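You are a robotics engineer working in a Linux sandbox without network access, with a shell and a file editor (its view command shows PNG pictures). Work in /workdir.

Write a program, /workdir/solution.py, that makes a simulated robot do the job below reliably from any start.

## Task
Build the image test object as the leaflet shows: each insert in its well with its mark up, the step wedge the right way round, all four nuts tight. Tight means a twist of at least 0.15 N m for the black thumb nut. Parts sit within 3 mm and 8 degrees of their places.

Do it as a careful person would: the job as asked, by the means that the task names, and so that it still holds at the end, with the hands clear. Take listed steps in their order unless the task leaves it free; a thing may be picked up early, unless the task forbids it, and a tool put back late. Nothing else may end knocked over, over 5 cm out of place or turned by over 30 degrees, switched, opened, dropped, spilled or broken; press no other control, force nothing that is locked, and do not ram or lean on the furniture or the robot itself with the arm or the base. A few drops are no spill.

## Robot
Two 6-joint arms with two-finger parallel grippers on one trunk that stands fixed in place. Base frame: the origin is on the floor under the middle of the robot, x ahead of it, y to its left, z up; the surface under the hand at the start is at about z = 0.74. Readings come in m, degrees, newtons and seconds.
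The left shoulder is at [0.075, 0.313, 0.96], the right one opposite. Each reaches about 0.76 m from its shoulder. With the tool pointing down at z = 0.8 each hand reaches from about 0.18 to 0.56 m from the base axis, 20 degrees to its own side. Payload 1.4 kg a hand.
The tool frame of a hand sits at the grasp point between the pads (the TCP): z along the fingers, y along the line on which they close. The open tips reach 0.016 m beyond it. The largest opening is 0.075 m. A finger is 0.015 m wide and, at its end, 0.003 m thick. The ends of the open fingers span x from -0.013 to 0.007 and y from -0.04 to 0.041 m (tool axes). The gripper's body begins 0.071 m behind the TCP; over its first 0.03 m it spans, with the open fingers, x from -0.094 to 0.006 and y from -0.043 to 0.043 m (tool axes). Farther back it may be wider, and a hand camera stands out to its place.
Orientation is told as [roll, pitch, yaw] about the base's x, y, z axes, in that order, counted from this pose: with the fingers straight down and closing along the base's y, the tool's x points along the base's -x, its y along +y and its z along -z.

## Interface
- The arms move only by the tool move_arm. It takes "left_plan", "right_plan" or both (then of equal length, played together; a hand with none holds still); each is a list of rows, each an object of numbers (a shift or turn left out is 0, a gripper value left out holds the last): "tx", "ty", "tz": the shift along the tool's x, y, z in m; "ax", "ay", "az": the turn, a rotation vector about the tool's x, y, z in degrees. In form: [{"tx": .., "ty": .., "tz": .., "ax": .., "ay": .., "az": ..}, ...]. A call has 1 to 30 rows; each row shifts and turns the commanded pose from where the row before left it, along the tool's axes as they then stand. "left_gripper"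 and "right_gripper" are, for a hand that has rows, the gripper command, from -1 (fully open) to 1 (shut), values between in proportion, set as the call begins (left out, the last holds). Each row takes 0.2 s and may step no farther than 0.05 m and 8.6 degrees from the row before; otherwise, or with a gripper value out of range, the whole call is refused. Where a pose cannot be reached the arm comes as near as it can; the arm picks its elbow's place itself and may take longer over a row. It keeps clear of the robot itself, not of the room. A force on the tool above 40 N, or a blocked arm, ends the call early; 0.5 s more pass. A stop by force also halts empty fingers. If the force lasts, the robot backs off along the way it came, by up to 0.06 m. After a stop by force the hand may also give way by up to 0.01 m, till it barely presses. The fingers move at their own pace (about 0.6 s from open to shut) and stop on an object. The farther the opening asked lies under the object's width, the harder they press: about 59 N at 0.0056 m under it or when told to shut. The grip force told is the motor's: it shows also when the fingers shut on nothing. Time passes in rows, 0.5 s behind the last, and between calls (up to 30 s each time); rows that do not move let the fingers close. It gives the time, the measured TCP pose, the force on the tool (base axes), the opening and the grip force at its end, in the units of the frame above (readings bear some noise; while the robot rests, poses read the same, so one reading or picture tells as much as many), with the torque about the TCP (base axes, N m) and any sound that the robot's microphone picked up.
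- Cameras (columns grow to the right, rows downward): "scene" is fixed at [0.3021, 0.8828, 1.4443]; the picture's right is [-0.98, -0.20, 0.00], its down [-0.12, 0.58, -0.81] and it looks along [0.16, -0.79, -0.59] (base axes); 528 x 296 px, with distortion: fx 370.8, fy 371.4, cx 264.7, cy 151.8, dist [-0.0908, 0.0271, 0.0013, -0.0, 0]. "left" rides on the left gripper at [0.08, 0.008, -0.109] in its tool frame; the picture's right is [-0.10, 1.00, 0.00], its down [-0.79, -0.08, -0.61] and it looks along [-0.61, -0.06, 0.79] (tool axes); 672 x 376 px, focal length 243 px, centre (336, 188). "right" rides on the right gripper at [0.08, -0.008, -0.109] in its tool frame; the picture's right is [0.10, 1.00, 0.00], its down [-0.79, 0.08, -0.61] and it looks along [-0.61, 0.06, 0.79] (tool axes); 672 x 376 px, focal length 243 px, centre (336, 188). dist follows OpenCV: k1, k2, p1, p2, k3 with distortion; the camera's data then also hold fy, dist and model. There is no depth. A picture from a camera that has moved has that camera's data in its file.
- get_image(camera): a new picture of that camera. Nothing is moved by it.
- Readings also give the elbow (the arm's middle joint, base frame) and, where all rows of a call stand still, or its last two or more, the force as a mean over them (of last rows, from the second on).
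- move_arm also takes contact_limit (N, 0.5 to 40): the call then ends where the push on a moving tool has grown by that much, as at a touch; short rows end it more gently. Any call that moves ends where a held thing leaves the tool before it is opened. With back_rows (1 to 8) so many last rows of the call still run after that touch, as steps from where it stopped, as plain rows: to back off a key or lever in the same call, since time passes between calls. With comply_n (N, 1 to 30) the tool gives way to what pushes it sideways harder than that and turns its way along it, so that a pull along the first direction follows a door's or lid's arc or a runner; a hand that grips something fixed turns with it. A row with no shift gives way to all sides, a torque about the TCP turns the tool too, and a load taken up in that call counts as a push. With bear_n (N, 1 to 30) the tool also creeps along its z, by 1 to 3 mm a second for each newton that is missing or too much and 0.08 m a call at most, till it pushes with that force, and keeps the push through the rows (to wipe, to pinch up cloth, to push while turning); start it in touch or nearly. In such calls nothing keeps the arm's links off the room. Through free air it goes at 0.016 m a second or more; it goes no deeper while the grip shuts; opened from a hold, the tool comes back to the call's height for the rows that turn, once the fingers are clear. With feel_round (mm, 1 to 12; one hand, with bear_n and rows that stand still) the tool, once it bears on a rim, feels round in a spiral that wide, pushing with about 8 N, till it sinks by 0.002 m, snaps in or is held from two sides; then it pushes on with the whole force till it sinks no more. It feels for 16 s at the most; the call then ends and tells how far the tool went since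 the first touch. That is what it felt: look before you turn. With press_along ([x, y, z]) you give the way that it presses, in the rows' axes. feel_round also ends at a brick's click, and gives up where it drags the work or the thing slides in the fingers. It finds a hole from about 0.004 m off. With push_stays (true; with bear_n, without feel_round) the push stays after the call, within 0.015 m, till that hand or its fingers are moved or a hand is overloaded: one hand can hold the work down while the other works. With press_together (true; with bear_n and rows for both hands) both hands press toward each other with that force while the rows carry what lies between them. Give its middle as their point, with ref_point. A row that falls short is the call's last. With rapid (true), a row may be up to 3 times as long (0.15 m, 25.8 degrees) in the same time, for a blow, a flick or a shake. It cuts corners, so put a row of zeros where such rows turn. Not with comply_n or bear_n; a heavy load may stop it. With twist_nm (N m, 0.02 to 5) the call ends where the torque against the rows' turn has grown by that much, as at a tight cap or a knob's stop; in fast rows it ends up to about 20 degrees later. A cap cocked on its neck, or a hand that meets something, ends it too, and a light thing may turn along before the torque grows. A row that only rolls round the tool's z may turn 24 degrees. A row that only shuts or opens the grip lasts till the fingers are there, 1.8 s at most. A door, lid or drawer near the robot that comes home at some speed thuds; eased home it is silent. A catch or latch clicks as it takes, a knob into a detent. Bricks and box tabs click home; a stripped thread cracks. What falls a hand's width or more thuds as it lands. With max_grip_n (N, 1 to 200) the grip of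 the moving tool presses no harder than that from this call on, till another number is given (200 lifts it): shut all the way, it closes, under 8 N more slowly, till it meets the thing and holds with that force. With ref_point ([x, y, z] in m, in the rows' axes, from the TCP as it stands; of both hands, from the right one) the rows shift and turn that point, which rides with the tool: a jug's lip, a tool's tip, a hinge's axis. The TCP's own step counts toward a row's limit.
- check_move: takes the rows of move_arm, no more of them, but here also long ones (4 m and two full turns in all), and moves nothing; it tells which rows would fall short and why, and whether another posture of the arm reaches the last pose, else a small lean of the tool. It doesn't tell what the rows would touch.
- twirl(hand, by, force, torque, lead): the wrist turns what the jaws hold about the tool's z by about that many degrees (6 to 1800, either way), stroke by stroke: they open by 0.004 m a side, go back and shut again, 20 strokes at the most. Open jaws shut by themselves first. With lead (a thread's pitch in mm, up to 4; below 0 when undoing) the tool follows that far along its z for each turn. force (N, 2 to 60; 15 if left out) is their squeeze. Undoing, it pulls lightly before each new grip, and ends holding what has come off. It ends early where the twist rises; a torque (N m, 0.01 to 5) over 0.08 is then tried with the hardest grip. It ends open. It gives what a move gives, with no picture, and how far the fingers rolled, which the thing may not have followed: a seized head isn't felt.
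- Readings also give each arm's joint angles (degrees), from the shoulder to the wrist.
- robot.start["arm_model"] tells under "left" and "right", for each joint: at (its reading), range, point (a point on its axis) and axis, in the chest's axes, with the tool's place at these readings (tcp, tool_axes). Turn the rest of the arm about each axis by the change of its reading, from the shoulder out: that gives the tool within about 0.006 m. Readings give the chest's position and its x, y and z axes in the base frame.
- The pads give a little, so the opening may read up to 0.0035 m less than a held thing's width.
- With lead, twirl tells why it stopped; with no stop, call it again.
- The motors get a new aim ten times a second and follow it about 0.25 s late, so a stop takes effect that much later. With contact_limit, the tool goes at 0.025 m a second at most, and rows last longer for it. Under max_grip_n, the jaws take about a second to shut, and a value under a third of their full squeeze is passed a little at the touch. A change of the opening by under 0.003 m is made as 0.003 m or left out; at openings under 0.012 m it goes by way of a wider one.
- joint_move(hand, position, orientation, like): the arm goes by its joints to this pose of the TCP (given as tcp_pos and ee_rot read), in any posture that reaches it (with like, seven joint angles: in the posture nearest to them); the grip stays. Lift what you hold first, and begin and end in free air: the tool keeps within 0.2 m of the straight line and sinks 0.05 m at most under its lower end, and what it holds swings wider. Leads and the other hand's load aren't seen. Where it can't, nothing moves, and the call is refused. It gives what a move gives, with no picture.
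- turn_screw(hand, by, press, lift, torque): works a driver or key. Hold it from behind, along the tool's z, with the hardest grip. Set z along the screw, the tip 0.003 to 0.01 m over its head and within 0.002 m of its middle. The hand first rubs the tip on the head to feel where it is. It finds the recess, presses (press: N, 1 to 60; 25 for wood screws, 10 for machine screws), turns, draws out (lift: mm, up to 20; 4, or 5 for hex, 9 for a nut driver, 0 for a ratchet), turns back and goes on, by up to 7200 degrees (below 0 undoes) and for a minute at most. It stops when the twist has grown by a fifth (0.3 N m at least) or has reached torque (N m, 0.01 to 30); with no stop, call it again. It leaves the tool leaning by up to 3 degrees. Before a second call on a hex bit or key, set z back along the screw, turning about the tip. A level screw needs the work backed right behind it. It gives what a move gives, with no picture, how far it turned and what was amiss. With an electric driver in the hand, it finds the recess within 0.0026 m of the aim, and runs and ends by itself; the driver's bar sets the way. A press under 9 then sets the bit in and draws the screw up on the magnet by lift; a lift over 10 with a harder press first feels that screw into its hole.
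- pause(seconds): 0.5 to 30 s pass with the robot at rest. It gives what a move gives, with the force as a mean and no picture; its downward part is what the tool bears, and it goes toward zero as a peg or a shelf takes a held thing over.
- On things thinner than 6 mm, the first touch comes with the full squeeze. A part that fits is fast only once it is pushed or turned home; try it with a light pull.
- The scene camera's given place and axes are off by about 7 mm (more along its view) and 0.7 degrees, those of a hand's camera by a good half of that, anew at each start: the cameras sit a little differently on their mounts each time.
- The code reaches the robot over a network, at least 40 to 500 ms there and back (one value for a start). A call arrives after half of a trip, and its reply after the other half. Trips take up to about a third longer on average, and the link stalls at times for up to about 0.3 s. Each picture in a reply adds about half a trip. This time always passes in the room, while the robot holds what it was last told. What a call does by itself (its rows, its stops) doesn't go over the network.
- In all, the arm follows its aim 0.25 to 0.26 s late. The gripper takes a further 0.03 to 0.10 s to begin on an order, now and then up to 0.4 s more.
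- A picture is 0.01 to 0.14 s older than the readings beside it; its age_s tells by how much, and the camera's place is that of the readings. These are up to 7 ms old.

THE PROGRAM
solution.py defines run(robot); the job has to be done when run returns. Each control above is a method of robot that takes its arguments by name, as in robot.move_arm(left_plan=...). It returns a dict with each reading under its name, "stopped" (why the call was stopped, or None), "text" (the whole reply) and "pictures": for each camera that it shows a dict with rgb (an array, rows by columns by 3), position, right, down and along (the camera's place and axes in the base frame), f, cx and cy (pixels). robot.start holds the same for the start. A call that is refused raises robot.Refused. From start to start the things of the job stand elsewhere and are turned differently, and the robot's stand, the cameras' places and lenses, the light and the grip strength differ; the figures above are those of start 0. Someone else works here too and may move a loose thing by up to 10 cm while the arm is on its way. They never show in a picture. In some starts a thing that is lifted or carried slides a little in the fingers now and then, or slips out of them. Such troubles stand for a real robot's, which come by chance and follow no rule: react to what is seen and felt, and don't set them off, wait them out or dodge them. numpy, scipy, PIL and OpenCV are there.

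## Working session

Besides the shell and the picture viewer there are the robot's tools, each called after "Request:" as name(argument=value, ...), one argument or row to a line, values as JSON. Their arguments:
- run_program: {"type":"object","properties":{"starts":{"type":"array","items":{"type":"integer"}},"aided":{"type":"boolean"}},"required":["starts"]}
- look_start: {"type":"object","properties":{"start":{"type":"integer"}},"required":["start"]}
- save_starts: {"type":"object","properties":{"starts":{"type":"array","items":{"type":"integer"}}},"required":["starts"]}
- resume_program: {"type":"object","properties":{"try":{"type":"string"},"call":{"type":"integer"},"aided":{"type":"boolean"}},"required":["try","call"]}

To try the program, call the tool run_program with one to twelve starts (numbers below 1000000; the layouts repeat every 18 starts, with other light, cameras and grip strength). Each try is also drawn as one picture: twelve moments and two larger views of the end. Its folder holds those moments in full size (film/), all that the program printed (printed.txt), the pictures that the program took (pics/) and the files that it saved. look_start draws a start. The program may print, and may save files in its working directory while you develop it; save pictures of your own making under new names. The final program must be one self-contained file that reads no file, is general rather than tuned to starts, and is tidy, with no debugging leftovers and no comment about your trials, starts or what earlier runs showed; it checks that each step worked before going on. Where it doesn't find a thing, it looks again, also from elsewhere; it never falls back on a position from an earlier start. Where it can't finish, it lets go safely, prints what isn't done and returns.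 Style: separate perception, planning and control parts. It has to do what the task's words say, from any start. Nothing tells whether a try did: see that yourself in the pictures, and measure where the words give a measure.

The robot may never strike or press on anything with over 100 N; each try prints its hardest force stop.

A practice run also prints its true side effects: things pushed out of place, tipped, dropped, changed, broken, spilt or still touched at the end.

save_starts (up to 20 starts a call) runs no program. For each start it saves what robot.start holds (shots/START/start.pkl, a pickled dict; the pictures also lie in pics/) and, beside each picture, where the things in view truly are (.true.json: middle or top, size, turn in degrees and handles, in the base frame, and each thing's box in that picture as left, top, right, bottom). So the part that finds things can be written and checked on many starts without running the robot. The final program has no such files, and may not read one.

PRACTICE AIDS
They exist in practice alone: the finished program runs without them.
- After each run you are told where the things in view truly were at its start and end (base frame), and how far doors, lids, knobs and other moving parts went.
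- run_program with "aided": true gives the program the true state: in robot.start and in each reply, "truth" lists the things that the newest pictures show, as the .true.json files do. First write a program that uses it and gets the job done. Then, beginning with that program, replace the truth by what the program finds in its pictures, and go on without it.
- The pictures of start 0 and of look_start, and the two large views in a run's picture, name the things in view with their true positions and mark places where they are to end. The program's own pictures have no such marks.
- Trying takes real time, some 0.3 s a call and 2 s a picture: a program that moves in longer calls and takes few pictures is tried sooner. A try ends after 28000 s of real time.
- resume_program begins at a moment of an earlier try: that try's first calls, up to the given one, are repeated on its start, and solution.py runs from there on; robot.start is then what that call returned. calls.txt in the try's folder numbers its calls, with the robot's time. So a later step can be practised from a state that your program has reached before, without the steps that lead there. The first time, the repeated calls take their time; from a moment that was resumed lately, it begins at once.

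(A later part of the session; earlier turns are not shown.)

```bash
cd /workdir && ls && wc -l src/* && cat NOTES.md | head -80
```

```text
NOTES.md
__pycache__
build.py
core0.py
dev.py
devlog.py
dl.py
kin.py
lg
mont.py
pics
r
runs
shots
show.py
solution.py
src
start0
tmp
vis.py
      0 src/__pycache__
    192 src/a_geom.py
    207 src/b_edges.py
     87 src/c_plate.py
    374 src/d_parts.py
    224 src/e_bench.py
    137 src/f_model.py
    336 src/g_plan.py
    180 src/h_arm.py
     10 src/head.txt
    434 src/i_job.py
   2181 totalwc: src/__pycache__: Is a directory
```

```bash
cd /workdir && cat src/i_job.py | head -420
```

```text
from h_arm import *
# ----------------------------------------------------------------------------
# Control: the job
# ----------------------------------------------------------------------------

TOUR = [(75, 0.19, 0), (25, 0.15, 0), (10, 0.16, 35), (-25, 0.2, 0), (-75, 0.17, 0)]
SURVEY = [(0.3, 0.1, 0.27, 0), (0.3, 0.33, 0.25, 0), (0.48, 0.27, 0.22, 55), (0.6, 0.37, 0.2, 0),
          (0.6, 0.17, 0.2, 0), (0.48, 0.27, 0.22, -55)]
OVER_STUDS = STUD_HEIGHT + 0.008
CLEAR_HEIGHT = PLATE_TOP + 0.07
NUT_GRIP, NUT_OPENING, TIGHT = 25, NUT.width + 0.016, 0.24


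class Job:
    """Builds the test object. toured holds where the plate lay when each arm was last calibrated."""

    def __init__(self, robot):
        self.arms = {arm.model: arm for arm in (Arm(robot, "right"), Arm(robot, "left"))}
        self.bench, self.toured, self.done, self.active = Bench(), {}, [], None

    # Looking around

    def park(self, arm):
        if np.abs(arm.joints - PARK).max() > 5:
            arm.travel(PARK, self.bench.blocks())

    def use(self, arm):
        """Gets the other arm out of the way, and this one calibrated where the plate now lies."""
        for other in self.arms.values():
            if other is not arm:
                self.park(other)
        self.active = arm
        if plate_shift(self.toured[arm], self.bench.plate) > 0.06:
            self.tour(arm)
        return arm

    def look_at(self, arm, target, height, swing, tilt=0):
        """A view of target; None if the arm cannot give one."""
        blocks = self.bench.blocks()
        joints = viewpoint(arm.model, blocks, target, height, swing, tilt)
        if joints is None:
            return None
        arm.travel(joints, blocks, None if arm.held else OPEN)
        return arm.find_held(arm.look()) if arm.held else arm.look()

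    def tour(self, arm):
        """Calibrates an arm by views of the plate from several sides, and returns these.

        The other arm's tour tells where the plate lies, unless it has moved since.
        """
        bench, model = self.bench, arm.model
        anchor = next((plate for other, plate in self.toured.items()
                       if other is not arm and plate_shift(plate, bench.plate) < 0.06), None)
        for _ in range(3):
            sightings, views = [], []
            for swing, height, tilt in TOUR:
                view = self.look_at(arm, bench.plate[:3, 3], height, swing, tilt)
                fit = view and bench.track_plate(view)
                if fit:
                    sightings.append((arm.joints, inverse(view.camera) @ fit.pose, fit.deviation))
                    bench.plate = model.calibrate(sightings, anchor)
                    views.append(view)
            if len(views) > 2 and model.misfit < 1.6:
                break
            anchor = None
        else:
            raise Setback(f"the {arm.hand} arm could not be calibrated")
        for view, (joints, _, _) in zip(views, sightings):
            view.camera = model.camera(joints)
        model.known += [(sighting, bench.plate) for sighting in sightings]
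        self.toured[arm] = bench.plate
        return views

    def survey(self, arm):
        views = [self.look_at(arm, np.array([x, arm.model.side * y, TABLE]), height, swing)
                 for x, y, height, swing in SURVEY]
        return list(filter(None, views))

    def get_bearings(self):
        bench, views = self.bench, []
        for arm, other in itertools.permutations(self.arms.values()):
            self.park(other)
            self.active = arm
            for swing in (30, -10, 60):
                arm.travel(viewpoint(arm.model, bench.blocks(), WORK_CENTRE, 0.27, swing), bench.blocks())
                if arm.tune_camera() and bench.track_plate(arm.look(), 0.2):
                    break
            else:
                raise Setback("the pink plate was not found")
            views += self.tour(arm) + self.survey(arm)
        for view in views:
            bench.ground.add(view)
        bench.ground.clear(bench.plate)
        bench.observe(views)
        for kind in KINDS:
            self.search(kind, next((part.pose[:3, 3] for part in bench.likeliest(kind)), WORK_CENTRE))

    def find_plate(self, arm):
        """Finds the plate from where the hand is, or else from elsewhere; tells whether it lies as it did."""
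        bench, before, joints = self.bench, self.bench.plate, arm.joints
        if not bench.track_plate(arm.find_held(arm.look()) if arm.held else arm.look()):
            views = (self.look_at(arm, before[:3, 3], 0.22, swing) for swing in (0, 50, -50))
            if not any(view and bench.track_plate(view) for view in views):
                raise Setback("the pink plate was lost from sight")
            arm.travel(joints, bench.blocks())
        return plate_shift(before, bench.plate) < 0.012

    def approach(self, arm, goal, width=None):
        """Goes to the tool pose that goal gives over the plate, and follows the plate if it has moved."""
        for _ in range(3):
            arm.travel(goal(), self.bench.blocks(), width)
            if self.find_plate(arm):
                return
        raise Setback("the pink plate does not lie still")

    # The plate

    def bring_plate(self):
        """Slides the plate to where the arms reach all its seats."""
        for _ in range(5):
            places = plate_route(self.bench, self.arms)
            choice = places and choose_haul(self.bench, self.arms, places)
            if not choice:
                return
            model, hold, plates = choice
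            self.haul(self.use(self.arms[model]), hold, plates)

    def haul(self, arm, hold, plates):
        """Takes the plate by the web between two wells, bears some of its weight and slides it."""
        bench, opening, planned = self.bench, WEB.width + 0.017, self.bench.plate
        self.approach(arm, lambda: shifted(bench.plate @ hold, UP * (OVER_STUDS + WELL_DEPTH)), opening)
        arm.slide(shifted(bench.plate @ hold, UP * 0.016), free=True)
        if not self.find_plate(arm) or plate_shift(planned, bench.plate) > 0.02:
            raise Setback("the pink plate has moved")
        arm.slide(shifted(bench.plate @ hold, UP * 0.014), bench.plate @ hold, pace=0.005)
        arm.close(40)
        if not arm.holds(WEB):
            raise Setback("the fingers missed the wells")
        start = bench.plate @ hold
        tools = [shifted(plate @ hold, UP * (bench.plate[2, 3] - PLATE_TOP)) for plate in plates]
        steps = np.diff([tool[:3, 3] for tool in [start] + tools], axis=0)
        pushes = 3.5 * UP + 2.5 * steps / np.maximum(np.linalg.norm(steps, axis=1, keepdims=True), 0.003)
        try:
            arm.trace(tools, push=pushes, relax=False)
        finally:
            arm.release(opening)
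            bench.plate = levelled(arm.tool @ inverse(hold), PLATE_TOP)
            arm.slide(shifted(arm.tool, UP * 0.06), pace=0.02)
            self.find_plate(arm)

    # Taking and putting

    def plan(self, parts, seat):
        """The first of some parts that can be taken, and how: the arm, the opening, the grasp, and
        where to set the part down if it cannot go straight to its seat."""
        for room, part in itertools.product((TAKING, TAKING / 2), parts):
            choice = (choose_righting(self.bench, self.arms, part, room) if part.fallen
                      else choose_grasp(self.bench, self.arms, part, seat, room))
            if choice:
                return part, self.arms[choice[0]], part.kind.width + room, *choice[1:]
        for part in parts:
            part.doubt()
        raise Setback(f"no {seat.kind.name} can be reached" if parts else f"no {seat.kind.name} was found")

    def take(self, seat):
        """Picks up a part for a seat. Returns the arm, and where to set the part down if it must be."""
        bench, kind = self.bench, seat.kind
        parts = sorted(bench.likeliest(kind), key=lambda part: apart(part.pose, bench.plate))
        for _ in range(4):
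            part, arm, opening, grasp, spot = self.plan(parts, seat)
            planned, over = part.pose, UP * headroom(kind, part.pose, part.pose @ grasp)
            self.use(arm).travel(shifted(planned @ grasp, over + 0.012 * UP), bench.blocks(), opening)
            if not bench.confirm(arm.look(), part) and part.doubts < 2:
                part.doubt()
                raise Setback(f"the {kind.name} is not where it was")
            if apart(part.pose, planned) < 0.013 and np.linalg.norm(difference(part.pose, planned)[3:]) < 10:
                break
        else:
            raise Setback(f"the {kind.name} does not lie still")
        tool = part.pose @ grasp
        arm.slide(shifted(tool, over + 0.008 * UP), tool, pace=0.008, free=True)
        if arm.tool[2, 3] > tool[2, 3] + 0.003:
            arm.slide(shifted(tool, -0.001 * UP), pace=0.003, width=kind.width + LEAVING)
        arm.close()
        if not arm.holds(kind):
            part.doubt()
            raise Setback(f"the fingers missed the {kind.name}")
        arm.held, arm.grip = part, inverse(arm.tool) @ part.pose
        arm.grip[1, 3] = -arm.grip[1, 2] * (kind.grip + 0.005 - kind.height / 2)
        bench.parts.remove(part)
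        return arm, spot

    def let_go(self, arm):
        """Opens the fingers a little and lifts them clear of the part, which it returns."""
        part, kind, frame = arm.held, arm.held.kind, arm.tool @ arm.grip
        part.pose, part.views = kind.settled(frame), []
        arm.release(kind.width + LEAVING)
        arm.slide(shifted(arm.tool, UP * (headroom(kind, frame, arm.tool) + 0.018)), pace=0.015)
        return part

    def set_down(self, arm, spot):
        """Sets the held part on the table."""
        arm.travel(shifted(spot @ inverse(arm.grip), UP * 0.015), self.bench.blocks())
        arm.slide(shifted(spot @ inverse(arm.grip), -0.003 * UP), pace=0.006)
        self.bench.parts.append(self.let_go(arm))

    def seated_tool(self, arm, seat):
        """The tool's pose with the held part home in a seat."""
        bench, kind = self.bench, seat.kind
        frame = bench.plate @ seat.frame
        if kind is NUT:
            spin = stroke(arm.model, frame, bench.blocks())[1] - bearing(inverse(arm.grip)[:3, 1]) + 90
        else:
            spin = choose_spin(arm.model, kind, arm.grip, frame, bench.blocks())
        if spin is None:
            raise Setback(f"the {kind.name} cannot be put in as it is held")
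        return lambda rise=0.0: shifted(spun(bench.plate @ seat.frame, spin) @ inverse(arm.grip), rise * UP)

    def put(self, arm, seat):
        """Lowers the held part into its seat."""
        kind, tool = seat.kind, self.seated_tool(arm, seat)
        high = OVER_STUDS - seat.frame[2, 3] + kind.height / 2
        for _ in range(3):
            self.approach(arm, lambda: tool(high))
            arm.slide(tool(seat.depth + 0.007), tool(seat.depth + 0.004), free=True)
            arm.press([tool(seat.depth + rise / 1000) for rise in (2.5, 1, -0.5, -1.5, -2, -2, -2, -2)],
                      np.array([0, 0, 0, 1, 4, 7, 10, 11]) / 1000)
            if (self.screw if kind is NUT else self.sink)(arm, seat, tool):
                return
        raise Setback(f"the {kind.name} did not go in")

    def sink(self, arm, seat, tool):
        """Feels round where the part may bear on a rim, and takes it home once it is in; tells whether it is."""
        def rise():
            return arm.tool[2, 3] - tool()[2, 3]

        def feel_round():
            arm.press([shifted(tool(rise()), 0.006 * share * heading(1440 * share))
                       for share in np.linspace(0, 1, 30)], 0.008)

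        if rise() > seat.depth - 0.005 or seat.kind is WEDGE:
            feel_round()
        if rise() > seat.depth - 0.004:
            return False
        if rise() > 0.001:
            arm.slide(shifted(arm.tool, -UP * (rise() + 0.004)), pace=0.008)
        if rise() > 0.003:
            feel_round()
        return rise() < 0.004 and apart(arm.tool, tool()) < 0.007

    def screw(self, arm, seat, tool):
        """Centres the nut on its stud and gives it a first turn; tells whether the thread holds it."""
        frame = self.bench.plate @ seat.frame
        _, first, last = stroke(arm.model, frame, self.bench.blocks())
        down = tool(arm.tool[2, 3] - tool()[2, 3])
        arm.press([shifted(down, 0.004 * math.sin(math.pi * share) * heading(1080 * share))
                   for share in np.linspace(0, 1, 20)], 0.007)
        arm.press(rolls(down, frame, last - first), 0.007, rapid=True)
        before = arm.tool
        arm.slide(shifted(before, 0.012 * UP), pace=0.006)
        threaded = arm.tool[2, 3] - before[2, 3] < 0.0055
        if threaded:
            arm.slide(before)
        return threaded

    def inspect(self, arm, seat):
        """Makes sure that a seat's part is home, if need be by looking from elsewhere too.

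        A part that is not there, or sits badly and is no nut, leaves the seat open again.
        """
        bench, seen, lodgings = self.bench, False, []
        for swing in (None, 40, -40):
            view = arm.look() if swing is None else self.look_at(arm, (bench.plate @ seat.frame)[:3, 3], 0.15, swing)
            if view and bench.track_plate(view):
                seen, lodging = True, bench.lodging(view, seat)
                lodgings += [] if lodging is None else [lodging]
                if lodgings and np.mean([seat.flaw(lodging) for lodging in lodgings]) < 1:
                    return
        if seen and not (lodgings and seat.kind is NUT):
            bench.filled.remove(seat)
            bench.parts += [Part(seat.kind, bench.plate @ seat.frame @ lodging, 1.0) for lodging in lodgings[:1]]
        raise Setback(f"the {seat.kind.name} is not home in its seat")

    # The nuts

    @contextlib.contextmanager
    def at_nut(self, arm, seat, share):
        """Has the open fingers around the nut on a stud, so far through a stroke, and lifts them off afterwards.

        Gives the tool's pose, the nut's frame and the angle of a stroke.
        """
        bench = self.bench
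        _, first, last = stroke(arm.model, bench.plate @ seat.frame, bench.blocks())
        grasp = seat.frame @ grasp_pose(NUT, first + share * (last - first), 0)
        self.approach(arm, lambda: shifted(bench.plate @ grasp, 0.028 * UP), NUT_OPENING)
        arm.slide(shifted(bench.plate @ grasp, 0.024 * UP), bench.plate @ grasp, free=True)
        yield bench.plate @ grasp, bench.plate @ seat.frame, last - first
        arm.release(NUT_OPENING)
        arm.slide(shifted(arm.tool, 0.03 * UP), pace=0.015)

    def run_down(self, arm, seat):
        """Turns the nut on a stud in quick strokes till it resists."""
        with self.at_nut(arm, seat, 0) as (tool, frame, angle), contextlib.suppress(Setback):
            onward = rolls(tool, frame, angle)
            for _ in range(16):
                arm.close(NUT_GRIP)
                if not arm.holds(NUT) or arm.twist(onward, 0.004, TIGHT, rapid=True):
                    break
                arm.trace([arm.tool] + rolls(onward[-1], frame, -angle), width=NUT_OPENING, rapid=True, relax=False)

    def pull_tight(self, arm, seat):
        """Turns the nut on a stud slowly, with the hardest grip, till it stands the twist."""
        with self.at_nut(arm, seat, 0.5) as (_, frame, _):
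            arm.close(200)
            tight = arm.twist([rolls(arm.tool, frame, -0.75 * step)[-1] for step in range(1, 29)], 0.0, TIGHT)
            if not (tight and arm.holds(NUT)):
                raise Setback("the nut is not tight yet")

    def tighten(self, seat):
        """Tightens the nut on a stud, with the arm at work unless the other does it much more easily."""
        frame, blocks = self.bench.plate @ seat.frame, self.bench.blocks()
        arm = self.use(self.arms[min(self.arms, key=lambda model: stroke(model, frame, blocks)[0]
                                     - (model is self.active.model))])
        self.run_down(arm, seat)
        self.inspect(arm, seat)
        self.pull_tight(arm, seat)

    # Setbacks

    def search(self, kind, near):
        """Looks for parts of a kind till none is missing: around a point, then all over the table."""
        bench, arms = self.bench, sorted(self.arms.values(), key=lambda arm: arm.model.distance(near))
        stops = [(arms[0], near * (1, 1, 0) + UP * TABLE, 0.19, swing) for swing in (0, 60, -60)]
        stops += [(arm, np.array([x, arm.model.side * y, TABLE]), height - 0.03, swing + 20)
                  for arm in arms for x, y, height, swing in SURVEY]
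        for arm, target, height, swing in stops:
            if len(bench.likeliest(kind)) == bench.missing(kind):
                return
            view = self.look_at(self.use(arm), target, height, swing)
            if view:
                bench.track_plate(view)
                bench.observe([view], fallen=True)

    def free_hand(self, arm):
        """Sets down what the fingers still hold, and lifts them clear."""
        bench = self.bench
        if arm.held and arm.holds(arm.held.kind):
            kind = arm.held.kind
            frame = kind.settled(arm.tool @ arm.grip)
            hands = [(arm.model, 180 - lean_of(arm.tool))]
            for spot, spin in itertools.product(itertools.islice(free_spots(bench, kind, hands, [frame[:3, 3]]), 8),
                                                (0, 45, -45, 90, -90)):
                goal = kind.resting(spun(spot, spin) @ pose(rotation=frame[:3, :3]), TABLE)
                if effort(arm.model, goal @ inverse(arm.grip), kind.width + LEAVING, bench.blocks()) < math.inf:
                    return self.set_down(arm, goal)
            raise Setback(f"there is no room to set the {kind.name} down")
        arm.release(np.clip(arm.width + LEAVING, 0.02, OPEN))
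        if arm.tool[2, 3] < CLEAR_HEIGHT:
            arm.slide(shifted(arm.tool, UP * (CLEAR_HEIGHT - arm.tool[2, 3])))

    def recover(self, seat):
        """Frees the hand after a setback and looks for a part that is lost, first in its seat."""
        bench, arm, kind = self.bench, self.active, seat.kind
        tool = arm.tool
        self.free_hand(arm)
        if len(bench.likeliest(kind)) < bench.missing(kind) and apart(tool, bench.plate @ seat.frame) < 0.08:
            if seat not in bench.filled:
                bench.filled.append(seat)
                with contextlib.suppress(Setback):
                    self.inspect(arm, seat)
        self.search(kind, tool[:3, 3])

    # The steps

    def fill(self, seat):
        """Brings a part into a seat, or else to where it can be taken for that."""
        if not self.bench.likeliest(seat.kind):
            self.search(seat.kind, WORK_CENTRE)
        if not self.bench.filled:
            self.bring_plate()
        arm, spot = self.take(seat)
        if spot is None:
            self.put(arm, seat)
            self.let_go(arm)
            self.bench.filled.append(seat)
        else:
            self.set_down(arm, spot)

    def finish(self, seat):
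        if seat.kind is NUT:
            self.tighten(seat)
        else:
            self.inspect(self.active, seat)
        self.done.append(seat)

    def complete(self, seat):
        """Works on a seat till it is done, and recovers from setbacks."""
        troubled = False
        for _ in range(16):
            try:
                if troubled:
                    self.recover(seat)
                troubled = False
                if seat not in self.bench.filled:
                    self.fill(seat)
                if seat in self.bench.filled:
                    self.finish(seat)
                    return
            except Setback as setback:
                print(f"Trying again: {setback}.")
                troubled = True
        raise Setback(f"the {seat.kind.name} could not be put in")

    def withdraw(self):
        """Lets go safely and takes both hands away."""
        for step, arm in itertools.product((self.free_hand, self.park), self.arms.values()):
            with contextlib.suppress(Setback):
                step(arm)

    def steps(self):
```

```bash
cd /workdir && tail -16 src/i_job.py && cat src/h_arm.py && cat devlog.py && cat build.py && cat lg r
```

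```text
    def steps(self):
        return [self.get_bearings] + [functools.partial(self.complete, seat) for seat in self.bench.seats]


def run(robot):
    job = Job(robot)
    try:
        for step in job.steps():
            step()
    except Setback as setback:
        print(f"Giving up: {setback}.")
    finally:
        job.withdraw()
    left = [seat.kind.name for seat in job.bench.seats if seat not in job.done]
    print(f"Not done: {', '.join(left)}." if left else "The test object is built and its nuts are tight.")
from g_plan import *
# ----------------------------------------------------------------------------
# Control: one arm
# ----------------------------------------------------------------------------

PARK = np.array([-25.0, 15, 90, 70, 90, 0])
GRIP_FORCE = 30


class Setback(Exception):
    """A step did not work."""


class Arm:
    """Moves an arm along joint paths, making up for the friction and the softness of its joints.

    lags holds how far each joint trails its command, going down and going up. held is the part
    in the fingers and grip its pose in the tool frame.
    """

    def __init__(self, robot, hand):
        self.robot, self.hand, self.model = robot, hand, ArmModel(robot.start, hand)
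        self.lags = np.array([[-0.33, -0.7, -0.45, -0.35, -0.45, -0.42], [0.27, 0.7, 0.35, 0.4, 0.45, 0.42]])
        self.gains, self.held, self.grip = np.ones(3), None, None
        self.read(robot.start)
        self.anchor()

    def read(self, reply):
        """Takes the joints from a reply, refined by the tool pose, which is told more finely."""
        self.reply, self.width = reply, reply[self.hand + "_grip_width"]
        joints = np.array(reply[self.hand + "_joint angles"])[JOINTS]
        tool, jacobian = self.model.chain.jacobian(joints)
        weights = np.array([1000.0] * 3 + [1] * 3)
        system = np.vstack([jacobian * weights[:, None], np.eye(6)])
        wanted = np.r_[difference(read_pose(reply, self.hand), tool) * weights, np.zeros(6)]
        self.joints = joints + np.linalg.lstsq(system, wanted, rcond=None)[0]

    @property
    def tool(self):
        return self.model.tool(self.joints)

    def anchor(self):
        """Sets the commanded pose to the present one, so that it is known exactly."""
        reply, hand = self.reply, self.hand
        self.command, self.adrift = read_pose(reply, hand), False
        with contextlib.suppress(self.robot.Refused):
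            self.read(self.robot.joint_move(hand=hand, position=list(reply[hand + "_tcp_pos"]),
                                            orientation=list(reply[hand + "_ee_rot"]),
                                            like=list(reply[hand + "_joint angles"])))

    def commands(self, path, pushes, relax):
        """Joint commands that lead the path by friction and by the forces to be exerted.

        With relax they end where friction holds the joints from both sides. Also gives the way
        that each joint last went.
        """
        middle, band = self.lags.mean(0), np.diff(self.lags, axis=0)[0] / 2
        load = UP * (self.held.kind.weight if self.held else 0)
        commands, ways = [], np.zeros(6)
        for before, joints, push in zip([self.joints] + path, path, np.broadcast_to(pushes, (len(path), 3))):
            ways = np.where(np.abs(joints - before) > 0.01, np.sign(joints - before), ways)
            commands.append(joints + middle + band * ways + self.model.lean(joints, push + load))
        return commands + [commands[-1], commands[-1] - band * ways] * relax, ways

    def rows(self, commands, scale):
        """The rows for joint commands, rounded as the robot rounds them, with the poses they give."""
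        rows, reached = [], self.command
        for joints in commands:
            start, goal = reached, self.model.chain.forward(joints)
            whole = difference(goal, start)
            count = int(max(np.linalg.norm(whole[:3]) / 0.049, np.linalg.norm(whole[3:]) / 8.5) / scale) + 1
            for part in range(1, count + 1):
                step = inverse(reached) @ nudged(start, whole * part / count)
                shift, spin = np.round(step[:3, 3], 4), np.round(turn_of(step[:3, :3]), 2)
                reached = reached @ pose(shift, turn(spin))
                rows.append((dict(zip(("tx", "ty", "tz", "ax", "ay", "az"), np.r_[shift, spin].tolist())), reached))
        return rows

    def send(self, rows, width, **options):
        if width is not None:
            options[self.hand + "_gripper"] = float(np.clip(1 - 2 * width / OPEN, -1, 1))
        for first in range(0, len(rows), 30):
            plan, poses = zip(*rows[first:first + 30])
            try:
                self.read(self.robot.move_arm(**{self.hand + "_plan": list(plan)}, **options))
            except self.robot.Refused as refusal:
                raise Setback(f"a move was refused ({refusal})") from refusal
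            self.command = poses[-1]
            if self.reply["stopped"] or "out of reach" in self.reply["text"]:
                self.command, self.adrift = read_pose(self.reply, self.hand), True
                raise Setback((self.reply["stopped"] or "a pose is out of reach").split(";")[0])
        if self.held and not self.holds(self.held.kind):
            raise Setback(f"the {self.held.kind.name} has left the fingers")

    def play(self, path, width=None, push=0.0, relax=True, free=False, **options):
        """Follows a joint path. From a path through free air it learns the joints' lags."""
        commands, ways = self.commands(path, push, relax)
        self.send(self.rows(commands, 3 if options.get("rapid") else 1), width, **options)
        if free:
            self.lags += 0.5 * np.clip(path[-1] - self.joints, -0.4, 0.4) * [ways < 0, ways > 0]

    def slide(self, *tools, pace=0.01, **options):
        """Goes straight from one tool pose to the next."""
        path = [self.joints]
        for tool in tools:
            path += line(self.model, path[-1], tool, pace) or self.out_of_reach()
        self.play(path[1:], **options)

    def trace(self, tools, **options):
        """Goes through tool poses, one to a row."""
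        self.play(follow(self.model, self.joints, tools) or self.out_of_reach(), **options)

    def press(self, tools, depths, **options):
        """Goes through tool poses and bears straight down on each, as if to go so much deeper."""
        give = self.model.chain.jacobian(self.joints)[1][2] @ self.model.lean(self.joints, UP)
        self.trace(tools, push=np.outer(depths, -UP / give), relax=False, **options)

    def twist(self, tools, depth, torque, **options):
        """Presses through tool poses that turn what the fingers hold; tells whether that resisted with a torque."""
        try:
            self.press(tools, depth, twist_nm=torque, **options)
        except Setback as setback:
            if "torque grew" in str(setback):
                return True
            raise
        return False

    def travel(self, goal, blocks, width=None):
        """Goes over all blocks to some joint angles or to a tool pose."""
        joints = goal if goal.ndim == 1 else self.model.solve(goal)
        if joints is None:
            self.out_of_reach()
        if self.adrift:
            self.anchor()
        points = hand_points(round(max(self.width, width or 0), 2))
        if self.held:
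            points = np.vstack([points, apply(self.grip, self.held.kind.bulk)])
        self.play(route(self.model, self.joints, joints, points, blocks), width, free=True)

    def out_of_reach(self):
        raise Setback(f"the {self.hand} arm does not reach there")

    def holds(self, kind):
        return abs(self.width + 0.001 - kind.width) < 0.0035

    def close(self, force=GRIP_FORCE):
        self.send([({"tz": 0.0}, self.command)], 0.0, max_grip_n=force)

    def release(self, width):
        """Stops pressing on what the fingers hold, then opens them."""
        self.held = None
        self.play([self.joints], relax=False)
        self.send([({"tz": 0.0}, self.command)], width)

    def picture(self):
        return self.robot.get_image(camera=self.hand)["pictures"][self.hand]

    def look(self, picture=None):
        view = View(picture or self.picture(), self.model.camera(self.joints), self.gains)
        return view.without([apply(self.tool, solid) for solid in hand_solids(self.width)], 3)

    def tune_camera(self):
        """Finds the camera's colour cast and its place on the hand; tells whether the fingers showed."""
        picture = self.picture()
        self.gains = self.gains * colour_gains(self.look(picture))
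        return self.model.find_fingers([self.robot.start["pictures"][self.hand], picture], self.width)

    def find_held(self, view):
        """Corrects the grip by how the held part shows; returns the view without that part."""
        kind, frame = self.held.kind, self.tool @ self.grip
        axes = turn((0, 0, bearing(self.tool[:3, 1]) - 90))
        for guesses, least in (([frame], 0.5), (kind.rivals(frame), 0.6)):
            trials = [(Sighting(view, kind, guess, [0.0007, 0.0005, 0.0025, 0.5, kind.sway, 3], axes=axes,
                                start=shifted(guess, axes @ (x, 0, z))), guess)
                      for guess in guesses for x, z in box((0, 0.002, -0.002), (0, -0.003, -0.006))]
            best, guess = max(trials, key=lambda trial: trial[0].score, default=(None, None))
            if best and best.quality > least:
                self.grip = inverse(self.tool) @ kind.turned_like(best.pose, guess)
                break
        return view.without([] if kind is COVER else [apply(self.tool @ self.grip, kind.corners)], 2)
"""Development-only logging and checkpoints."""
import pickle, time, sys, os, cv2, numpy as np
from i_job import *
import i_job
np.set_printoptions(precision=1,suppress=True,linewidth=200)
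LOG=[]; MOVES=[]; CALLS=[0]; LAST={}; MM=np.array([1e3]*3+[1]*3); TXT=open('dev.txt','a',buffering=1)
NAMES={'fibre':BLUE,'speck':YELLOW,'mass':GREEN,'spacer':SPACER,'nut':NUT,'plug':PLUG,'wedge':WEDGE,'cover':COVER}
def kind_of(t): return next((k for n,k in NAMES.items() if n in t['name']),None)
def note(*a): print('[%d %.0fs]'%(CALLS[0],LAST.get('clock',0)),*a,file=TXT)
class Spy:
    def __init__(s,r): s.r=r; s.start=r.start; s.Refused=r.Refused
    def __getattr__(s,n):
        f=getattr(s.r,n)
        def g(**k):
            CALLS[0]+=1; d=f(**k); LAST[n]=d
            if 'clock' in d: LAST['clock']=d['clock']
            if n!='get_image': MOVES.append(dict(call=CALLS[0],n=n,tag=tag(4,5),k={a:(len(b) if 'plan' in a else b) for a,b in k.items()},d={a:b for a,b in d.items() if a not in('pictures','truth')}))
            if d.get('stopped'): note('STOPPED',d['stopped'])
            if 'heard' in d.get('text','').lower() or 'sound' in d.get('text','').lower(): note('SOUND',[l for l in d['text'].splitlines() if 'heard' in l.lower() or 'sound' in l.lower()])
            return d
        return g
def tag(skip,n=2):
    f=sys._getframe(1); out=[]
    while f:
        if f.f_code.co_filename.endswith(('i_job.py','h_arm.py')): out.append(f.f_code.co_name)
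        f=f.f_back
    return '<'.join(out[:n])
def wrap_method(cls,name,after,before=None):
    old=getattr(cls,name)
    def new(s,*a,**k):
        b=before(s,*a,**k) if before else None
        r=old(s,*a,**k); after(s,r,b,*a,**k); return r
    setattr(cls,name,new)
def after_look(s,v,b,*a):
    d=LAST['get_image']; v.index=len(LOG)
    LOG.append(dict(tag=tag(1),h=s.hand,q=s.joints,w=s.width,png=cv2.imencode('.png',d['pictures'][s.hand]['rgb'])[1],f=v.focal,cam=v.camera,tool=s.tool,gains=s.gains,errors=s.model.errors,truth=d.get('truth'),call=CALLS[0],clock=LAST.get('clock'),held=s.held and s.held.kind.name,grip=s.grip,plate=JOB[0].bench.plate,filled=[JOB[0].bench.seats.index(x) for x in JOB[0].bench.filled]))
wrap_method(Arm,'look',after_look)
JOB=[None]
def truth_plate():
    for t in LAST['get_image'].get('truth') or []:
        if 'insert plate' in t['name']: LAST['tp']=flat_pose(*t['centre'][:2],PLATE_TOP,t['yaw'])
    return LAST.get('tp')
def after_track(s,f,b,v,*a):
    tp=truth_plate(); LOG[-1]['fit']=f and f.pose
    note(' plate',tag(1),f and 'n%d q%.2f'%(f.support,f.quality),f and b is not None and 'd'+str(difference(f.pose,b)*MM),f and tp is not None and 'err'+str(difference(f.pose,tp)*MM) or '')
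wrap_method(Bench,'track_plate',after_track,lambda s,*a:s.plate)
def after_confirm(s,ok,b,v,p):
    T=[t for t in LAST['get_image'].get('truth') or [] if kind_of(t) is p.kind]
    note(' confirm',p.kind.name,ok,'d',difference(p.pose,b)*MM,'err',min([(p.pose[:3,3]-t['centre'])*1e3 for t in T],key=np.linalg.norm,default=None))
wrap_method(Bench,'confirm',after_confirm,lambda s,v,p:p.pose)
BS=[None]
import h_arm,e_bench
def bs(*a,**k): BS[0]=best_sighting(*a,**k); return BS[0]
h_arm.best_sighting=bs; e_bench.best_sighting=bs
def sg(): return 'q%.2f c%.2f s%.2f'%(BS[0].quality,BS[0].colour,BS[0].share)
class Sg(Sighting):
    def __init__(s,*a,**k):
        Sighting.__init__(s,*a,**k)
        if BS[0] is None or s.score>BS[0].score: BS[0]=s
h_arm.Sighting=Sg
def before_held(s,v): BS[0]=None; return s.grip
def after_held(s,r,b,v): LOG[-1]['grip2']=s.grip; note(' held',sg(),'d',difference(s.grip,b)*MM)
wrap_method(Arm,'find_held',after_held,before_held)
def after_height(s,h,b,v,seat):
    y='' if h is None or not seat.kind.symmetry else 'yaw %.1f'%wrap(yaw_of(h),seat.kind.symmetry); h=None if h is None else h[2,3]
    tp=truth_plate(); e=''
    T=[t for t in LAST['get_image'].get('truth') or [] if kind_of(t) is seat.kind]
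    if T and tp is not None:
        e=min([difference(inverse(tp)@flat_pose(*t['centre'],t['yaw']),seat.frame)*MM for t in T],key=lambda d:np.linalg.norm(d[:3])); e[5]=wrap(e[5],seat.kind.symmetry or 1e-3); e=e[[0,1,2,5]]
    note(' height',h and '%.1f'%(h*1e3),y,sg(),'true',e)
wrap_method(Bench,'lodging',after_height)
def after_play(s,r,b,path,*a,**k):
    t=tag(1,3); FR.append(dict(t=t,h=s.hand,path=np.array([b[1]]+path),lags=b[0],q=s.joints,k=k,load=s.held and s.held.kind.weight))
    if 'look_at' in t or 'park' in t: return
    if ('screw' in t or 'press<put' in t) and s.held and s.held.kind is NUT and os.path.exists('/workdir/tmp/drift'): drift(s)
    note('  move',t,len(path),'miss',difference(s.tool,s.model.tool(path[-1]))*MM,'w%.1f'%(s.width*1e3),'z%.1f'%(s.tool[2,3]*1e3))
FR=[]
def drift(arm):
    arm.look(); tp=truth_plate(); T=LAST['get_image'].get('truth') or []; ch=['  .']*6
    for t in T:
        for i,s in enumerate(leaflet()[:6]):
            if kind_of(t) is s.kind and np.linalg.norm(apply(inverse(tp),t['centre'])-s.frame[:3,3])<.005: ch[i]='%3d'%round(wrap(t['yaw']-yaw_of(tp),s.kind.symmetry))
    note('  drift',*ch,'plate',tp[:2,3]*1e3,round(yaw_of(tp)),'F',arm.reply[arm.hand+'_contact_force'])
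wrap_method(Arm,'play',after_play,lambda s,*a,**k:(s.lags.copy(),s.joints))
wrap_method(Arm,'close',lambda s,r,b,*a:note('  close w%.1f'%(s.width*1e3),s.reply[s.hand+'_gripper_force']))
def contact(s,arm,seat,tool): note('  CONTACT',seat.kind.name,'%.1f'%((arm.tool[2,3]-tool(seat.depth)[2,3])*1e3),'off',(arm.tool-tool())[:2,3]*1e3)
wrap_method(Job,'sink',lambda s,r,b,arm,seat,tool:note('  SUNK',r,(arm.tool-tool())[:3,3]*1e3),contact)
wrap_method(Job,'search',lambda s,r,b,k,n:note('searched',k.name,[(p.pose[:3,3]*100,round(lean_of(p.pose)),round(p.evidence,1)) for p in s.bench.likeliest(k)]))
i_job.print=lambda *a:(note('PRINT',*a),print(*a))
wrap_method(Job,'pull_tight',lambda s,r,b,arm,f:note('TIGHT strokes',sum('twist_nm' in m['k'] for m in MOVES)))
wrap_method(Job,'screw',lambda s,r,b,*a:note('THREADED',r),contact)
wrap_method(Job,'tour',lambda s,r,b,arm:note('tour',arm.hand,len(r),'misfit %.2f'%arm.model.misfit,arm.model.errors/arm.model.SPREADS))
def cg(*a):
    c=(choose_grasp if len(a)==5 else choose_righting)(*a); note('grasp',round(lean_of(a[2].pose)),a[2].kind.name,a[2].pose[:3,3]*100,c and ('RL'[c[0].side>0],round(180-lean_of(c[1])),c[2] is not None and c[2][:2,3]*100)); return c
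i_job.choose_grasp=cg; i_job.choose_righting=cg
class P(pickle.Pickler):
    def persistent_id(s,o):
        if isinstance(o,Kind) and o in KINDS: return 'K%d'%KINDS.index(o)
        if isinstance(o,Spy): return 'R'
class U(pickle.Unpickler):
    def persistent_load(s,i): return s.robot if i=='R' else KINDS[int(i[1:])]
def checkpoint(job,k):
    keep={p:p.views for p in job.bench.parts}
    for p in keep: p.views=[]
    with open('ck%02d.pkl'%k,'wb') as f: P(f).dump((job,CALLS[0]))
    for p in keep: p.views=keep[p]
    note('CHECKPOINT',k,'call',CALLS[0],'cpu %.0f'%time.process_time())
def restore(path,robot):
    u=U(open(path,'rb')); u.robot=robot; job,CALLS[0]=u.load(); b=job.bench; n=[b.seats.index(x) for x in b.filled]; b.seats=leaflet(); b.filled=[b.seats[i] for i in n]; job.done=list(b.filled)
    for a in job.arms.values():
        a.adrift=True; m=a.model
        if not hasattr(m,'known'): m.known=[(s,levelled(m.camera(t[-1][0])@t[-1][1],PLATE_TOP)) for t in m.tours for s in t]
    for p in b.parts: p.doubts=getattr(p,'doubts',0)
    if max([p.evidence for p in b.parts],default=0)>20:
        for p in b.parts: p.evidence/=50
        for k in KINDS:
            for p in [p for p in b.parts if p.kind is k and p not in b.likeliest(k)]: p.doubt()
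    return job
C_OLD=[0]
def save(**k):
    pickle.dump(dict(log=[],moves=MOVES,fr=FR,**k),open('log.pkl','wb'))
    for i in range(0,len(LOG),60): pickle.dump(LOG[i:i+60],open('views%02d.pkl'%(i//60),'wb'))

def final(job):
    """true errors of all seats, from the newest truth of each"""
    out=[]
    for cam in ('scene',): LAST['get_image']=job.active.robot.get_image(camera=cam)
    note('DONE',len(job.done))
"""build.py final|dev: writes solution.py"""
import sys,glob,re,shutil
if sys.argv[1]=='dev': shutil.copy('/workdir/tmp/dev_solution.py','/workdir/solution.py'); sys.exit()
parts=[re.sub(r'^from \w_\w+ import \*\n','',open(f).read(),flags=re.M).strip('\n') for f in sorted(glob.glob('/workdir/src/?_*.py'))]
open('/workdir/solution.py','w').write(open('/workdir/src/head.txt').read()+'\n\n\n'.join(parts)+'\n')
#!/bin/sh
# lg RUN [grep-pattern]: compact dev log
for f in /workdir/runs/$1*/dev.txt; do echo "== $f"; grep -v "tour<\|release\|<let_go\|Trace\|File\|\^\^\|~~" $f | grep -E "${2:-.}" | sed 's/<fill//; s/  */ /g; s/\[ /[/g; s/ \]/]/g; s/ insert//' | cut -c1-${3:-150}; done
#!/bin/sh
cd /workdir; python3 -c "import sys; sys.path.insert(0,'/workdir'); sys.argv=sys.argv[1:]; exec(open('tmp/'+sys.argv[0]+'.py').read())" "$@"
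```

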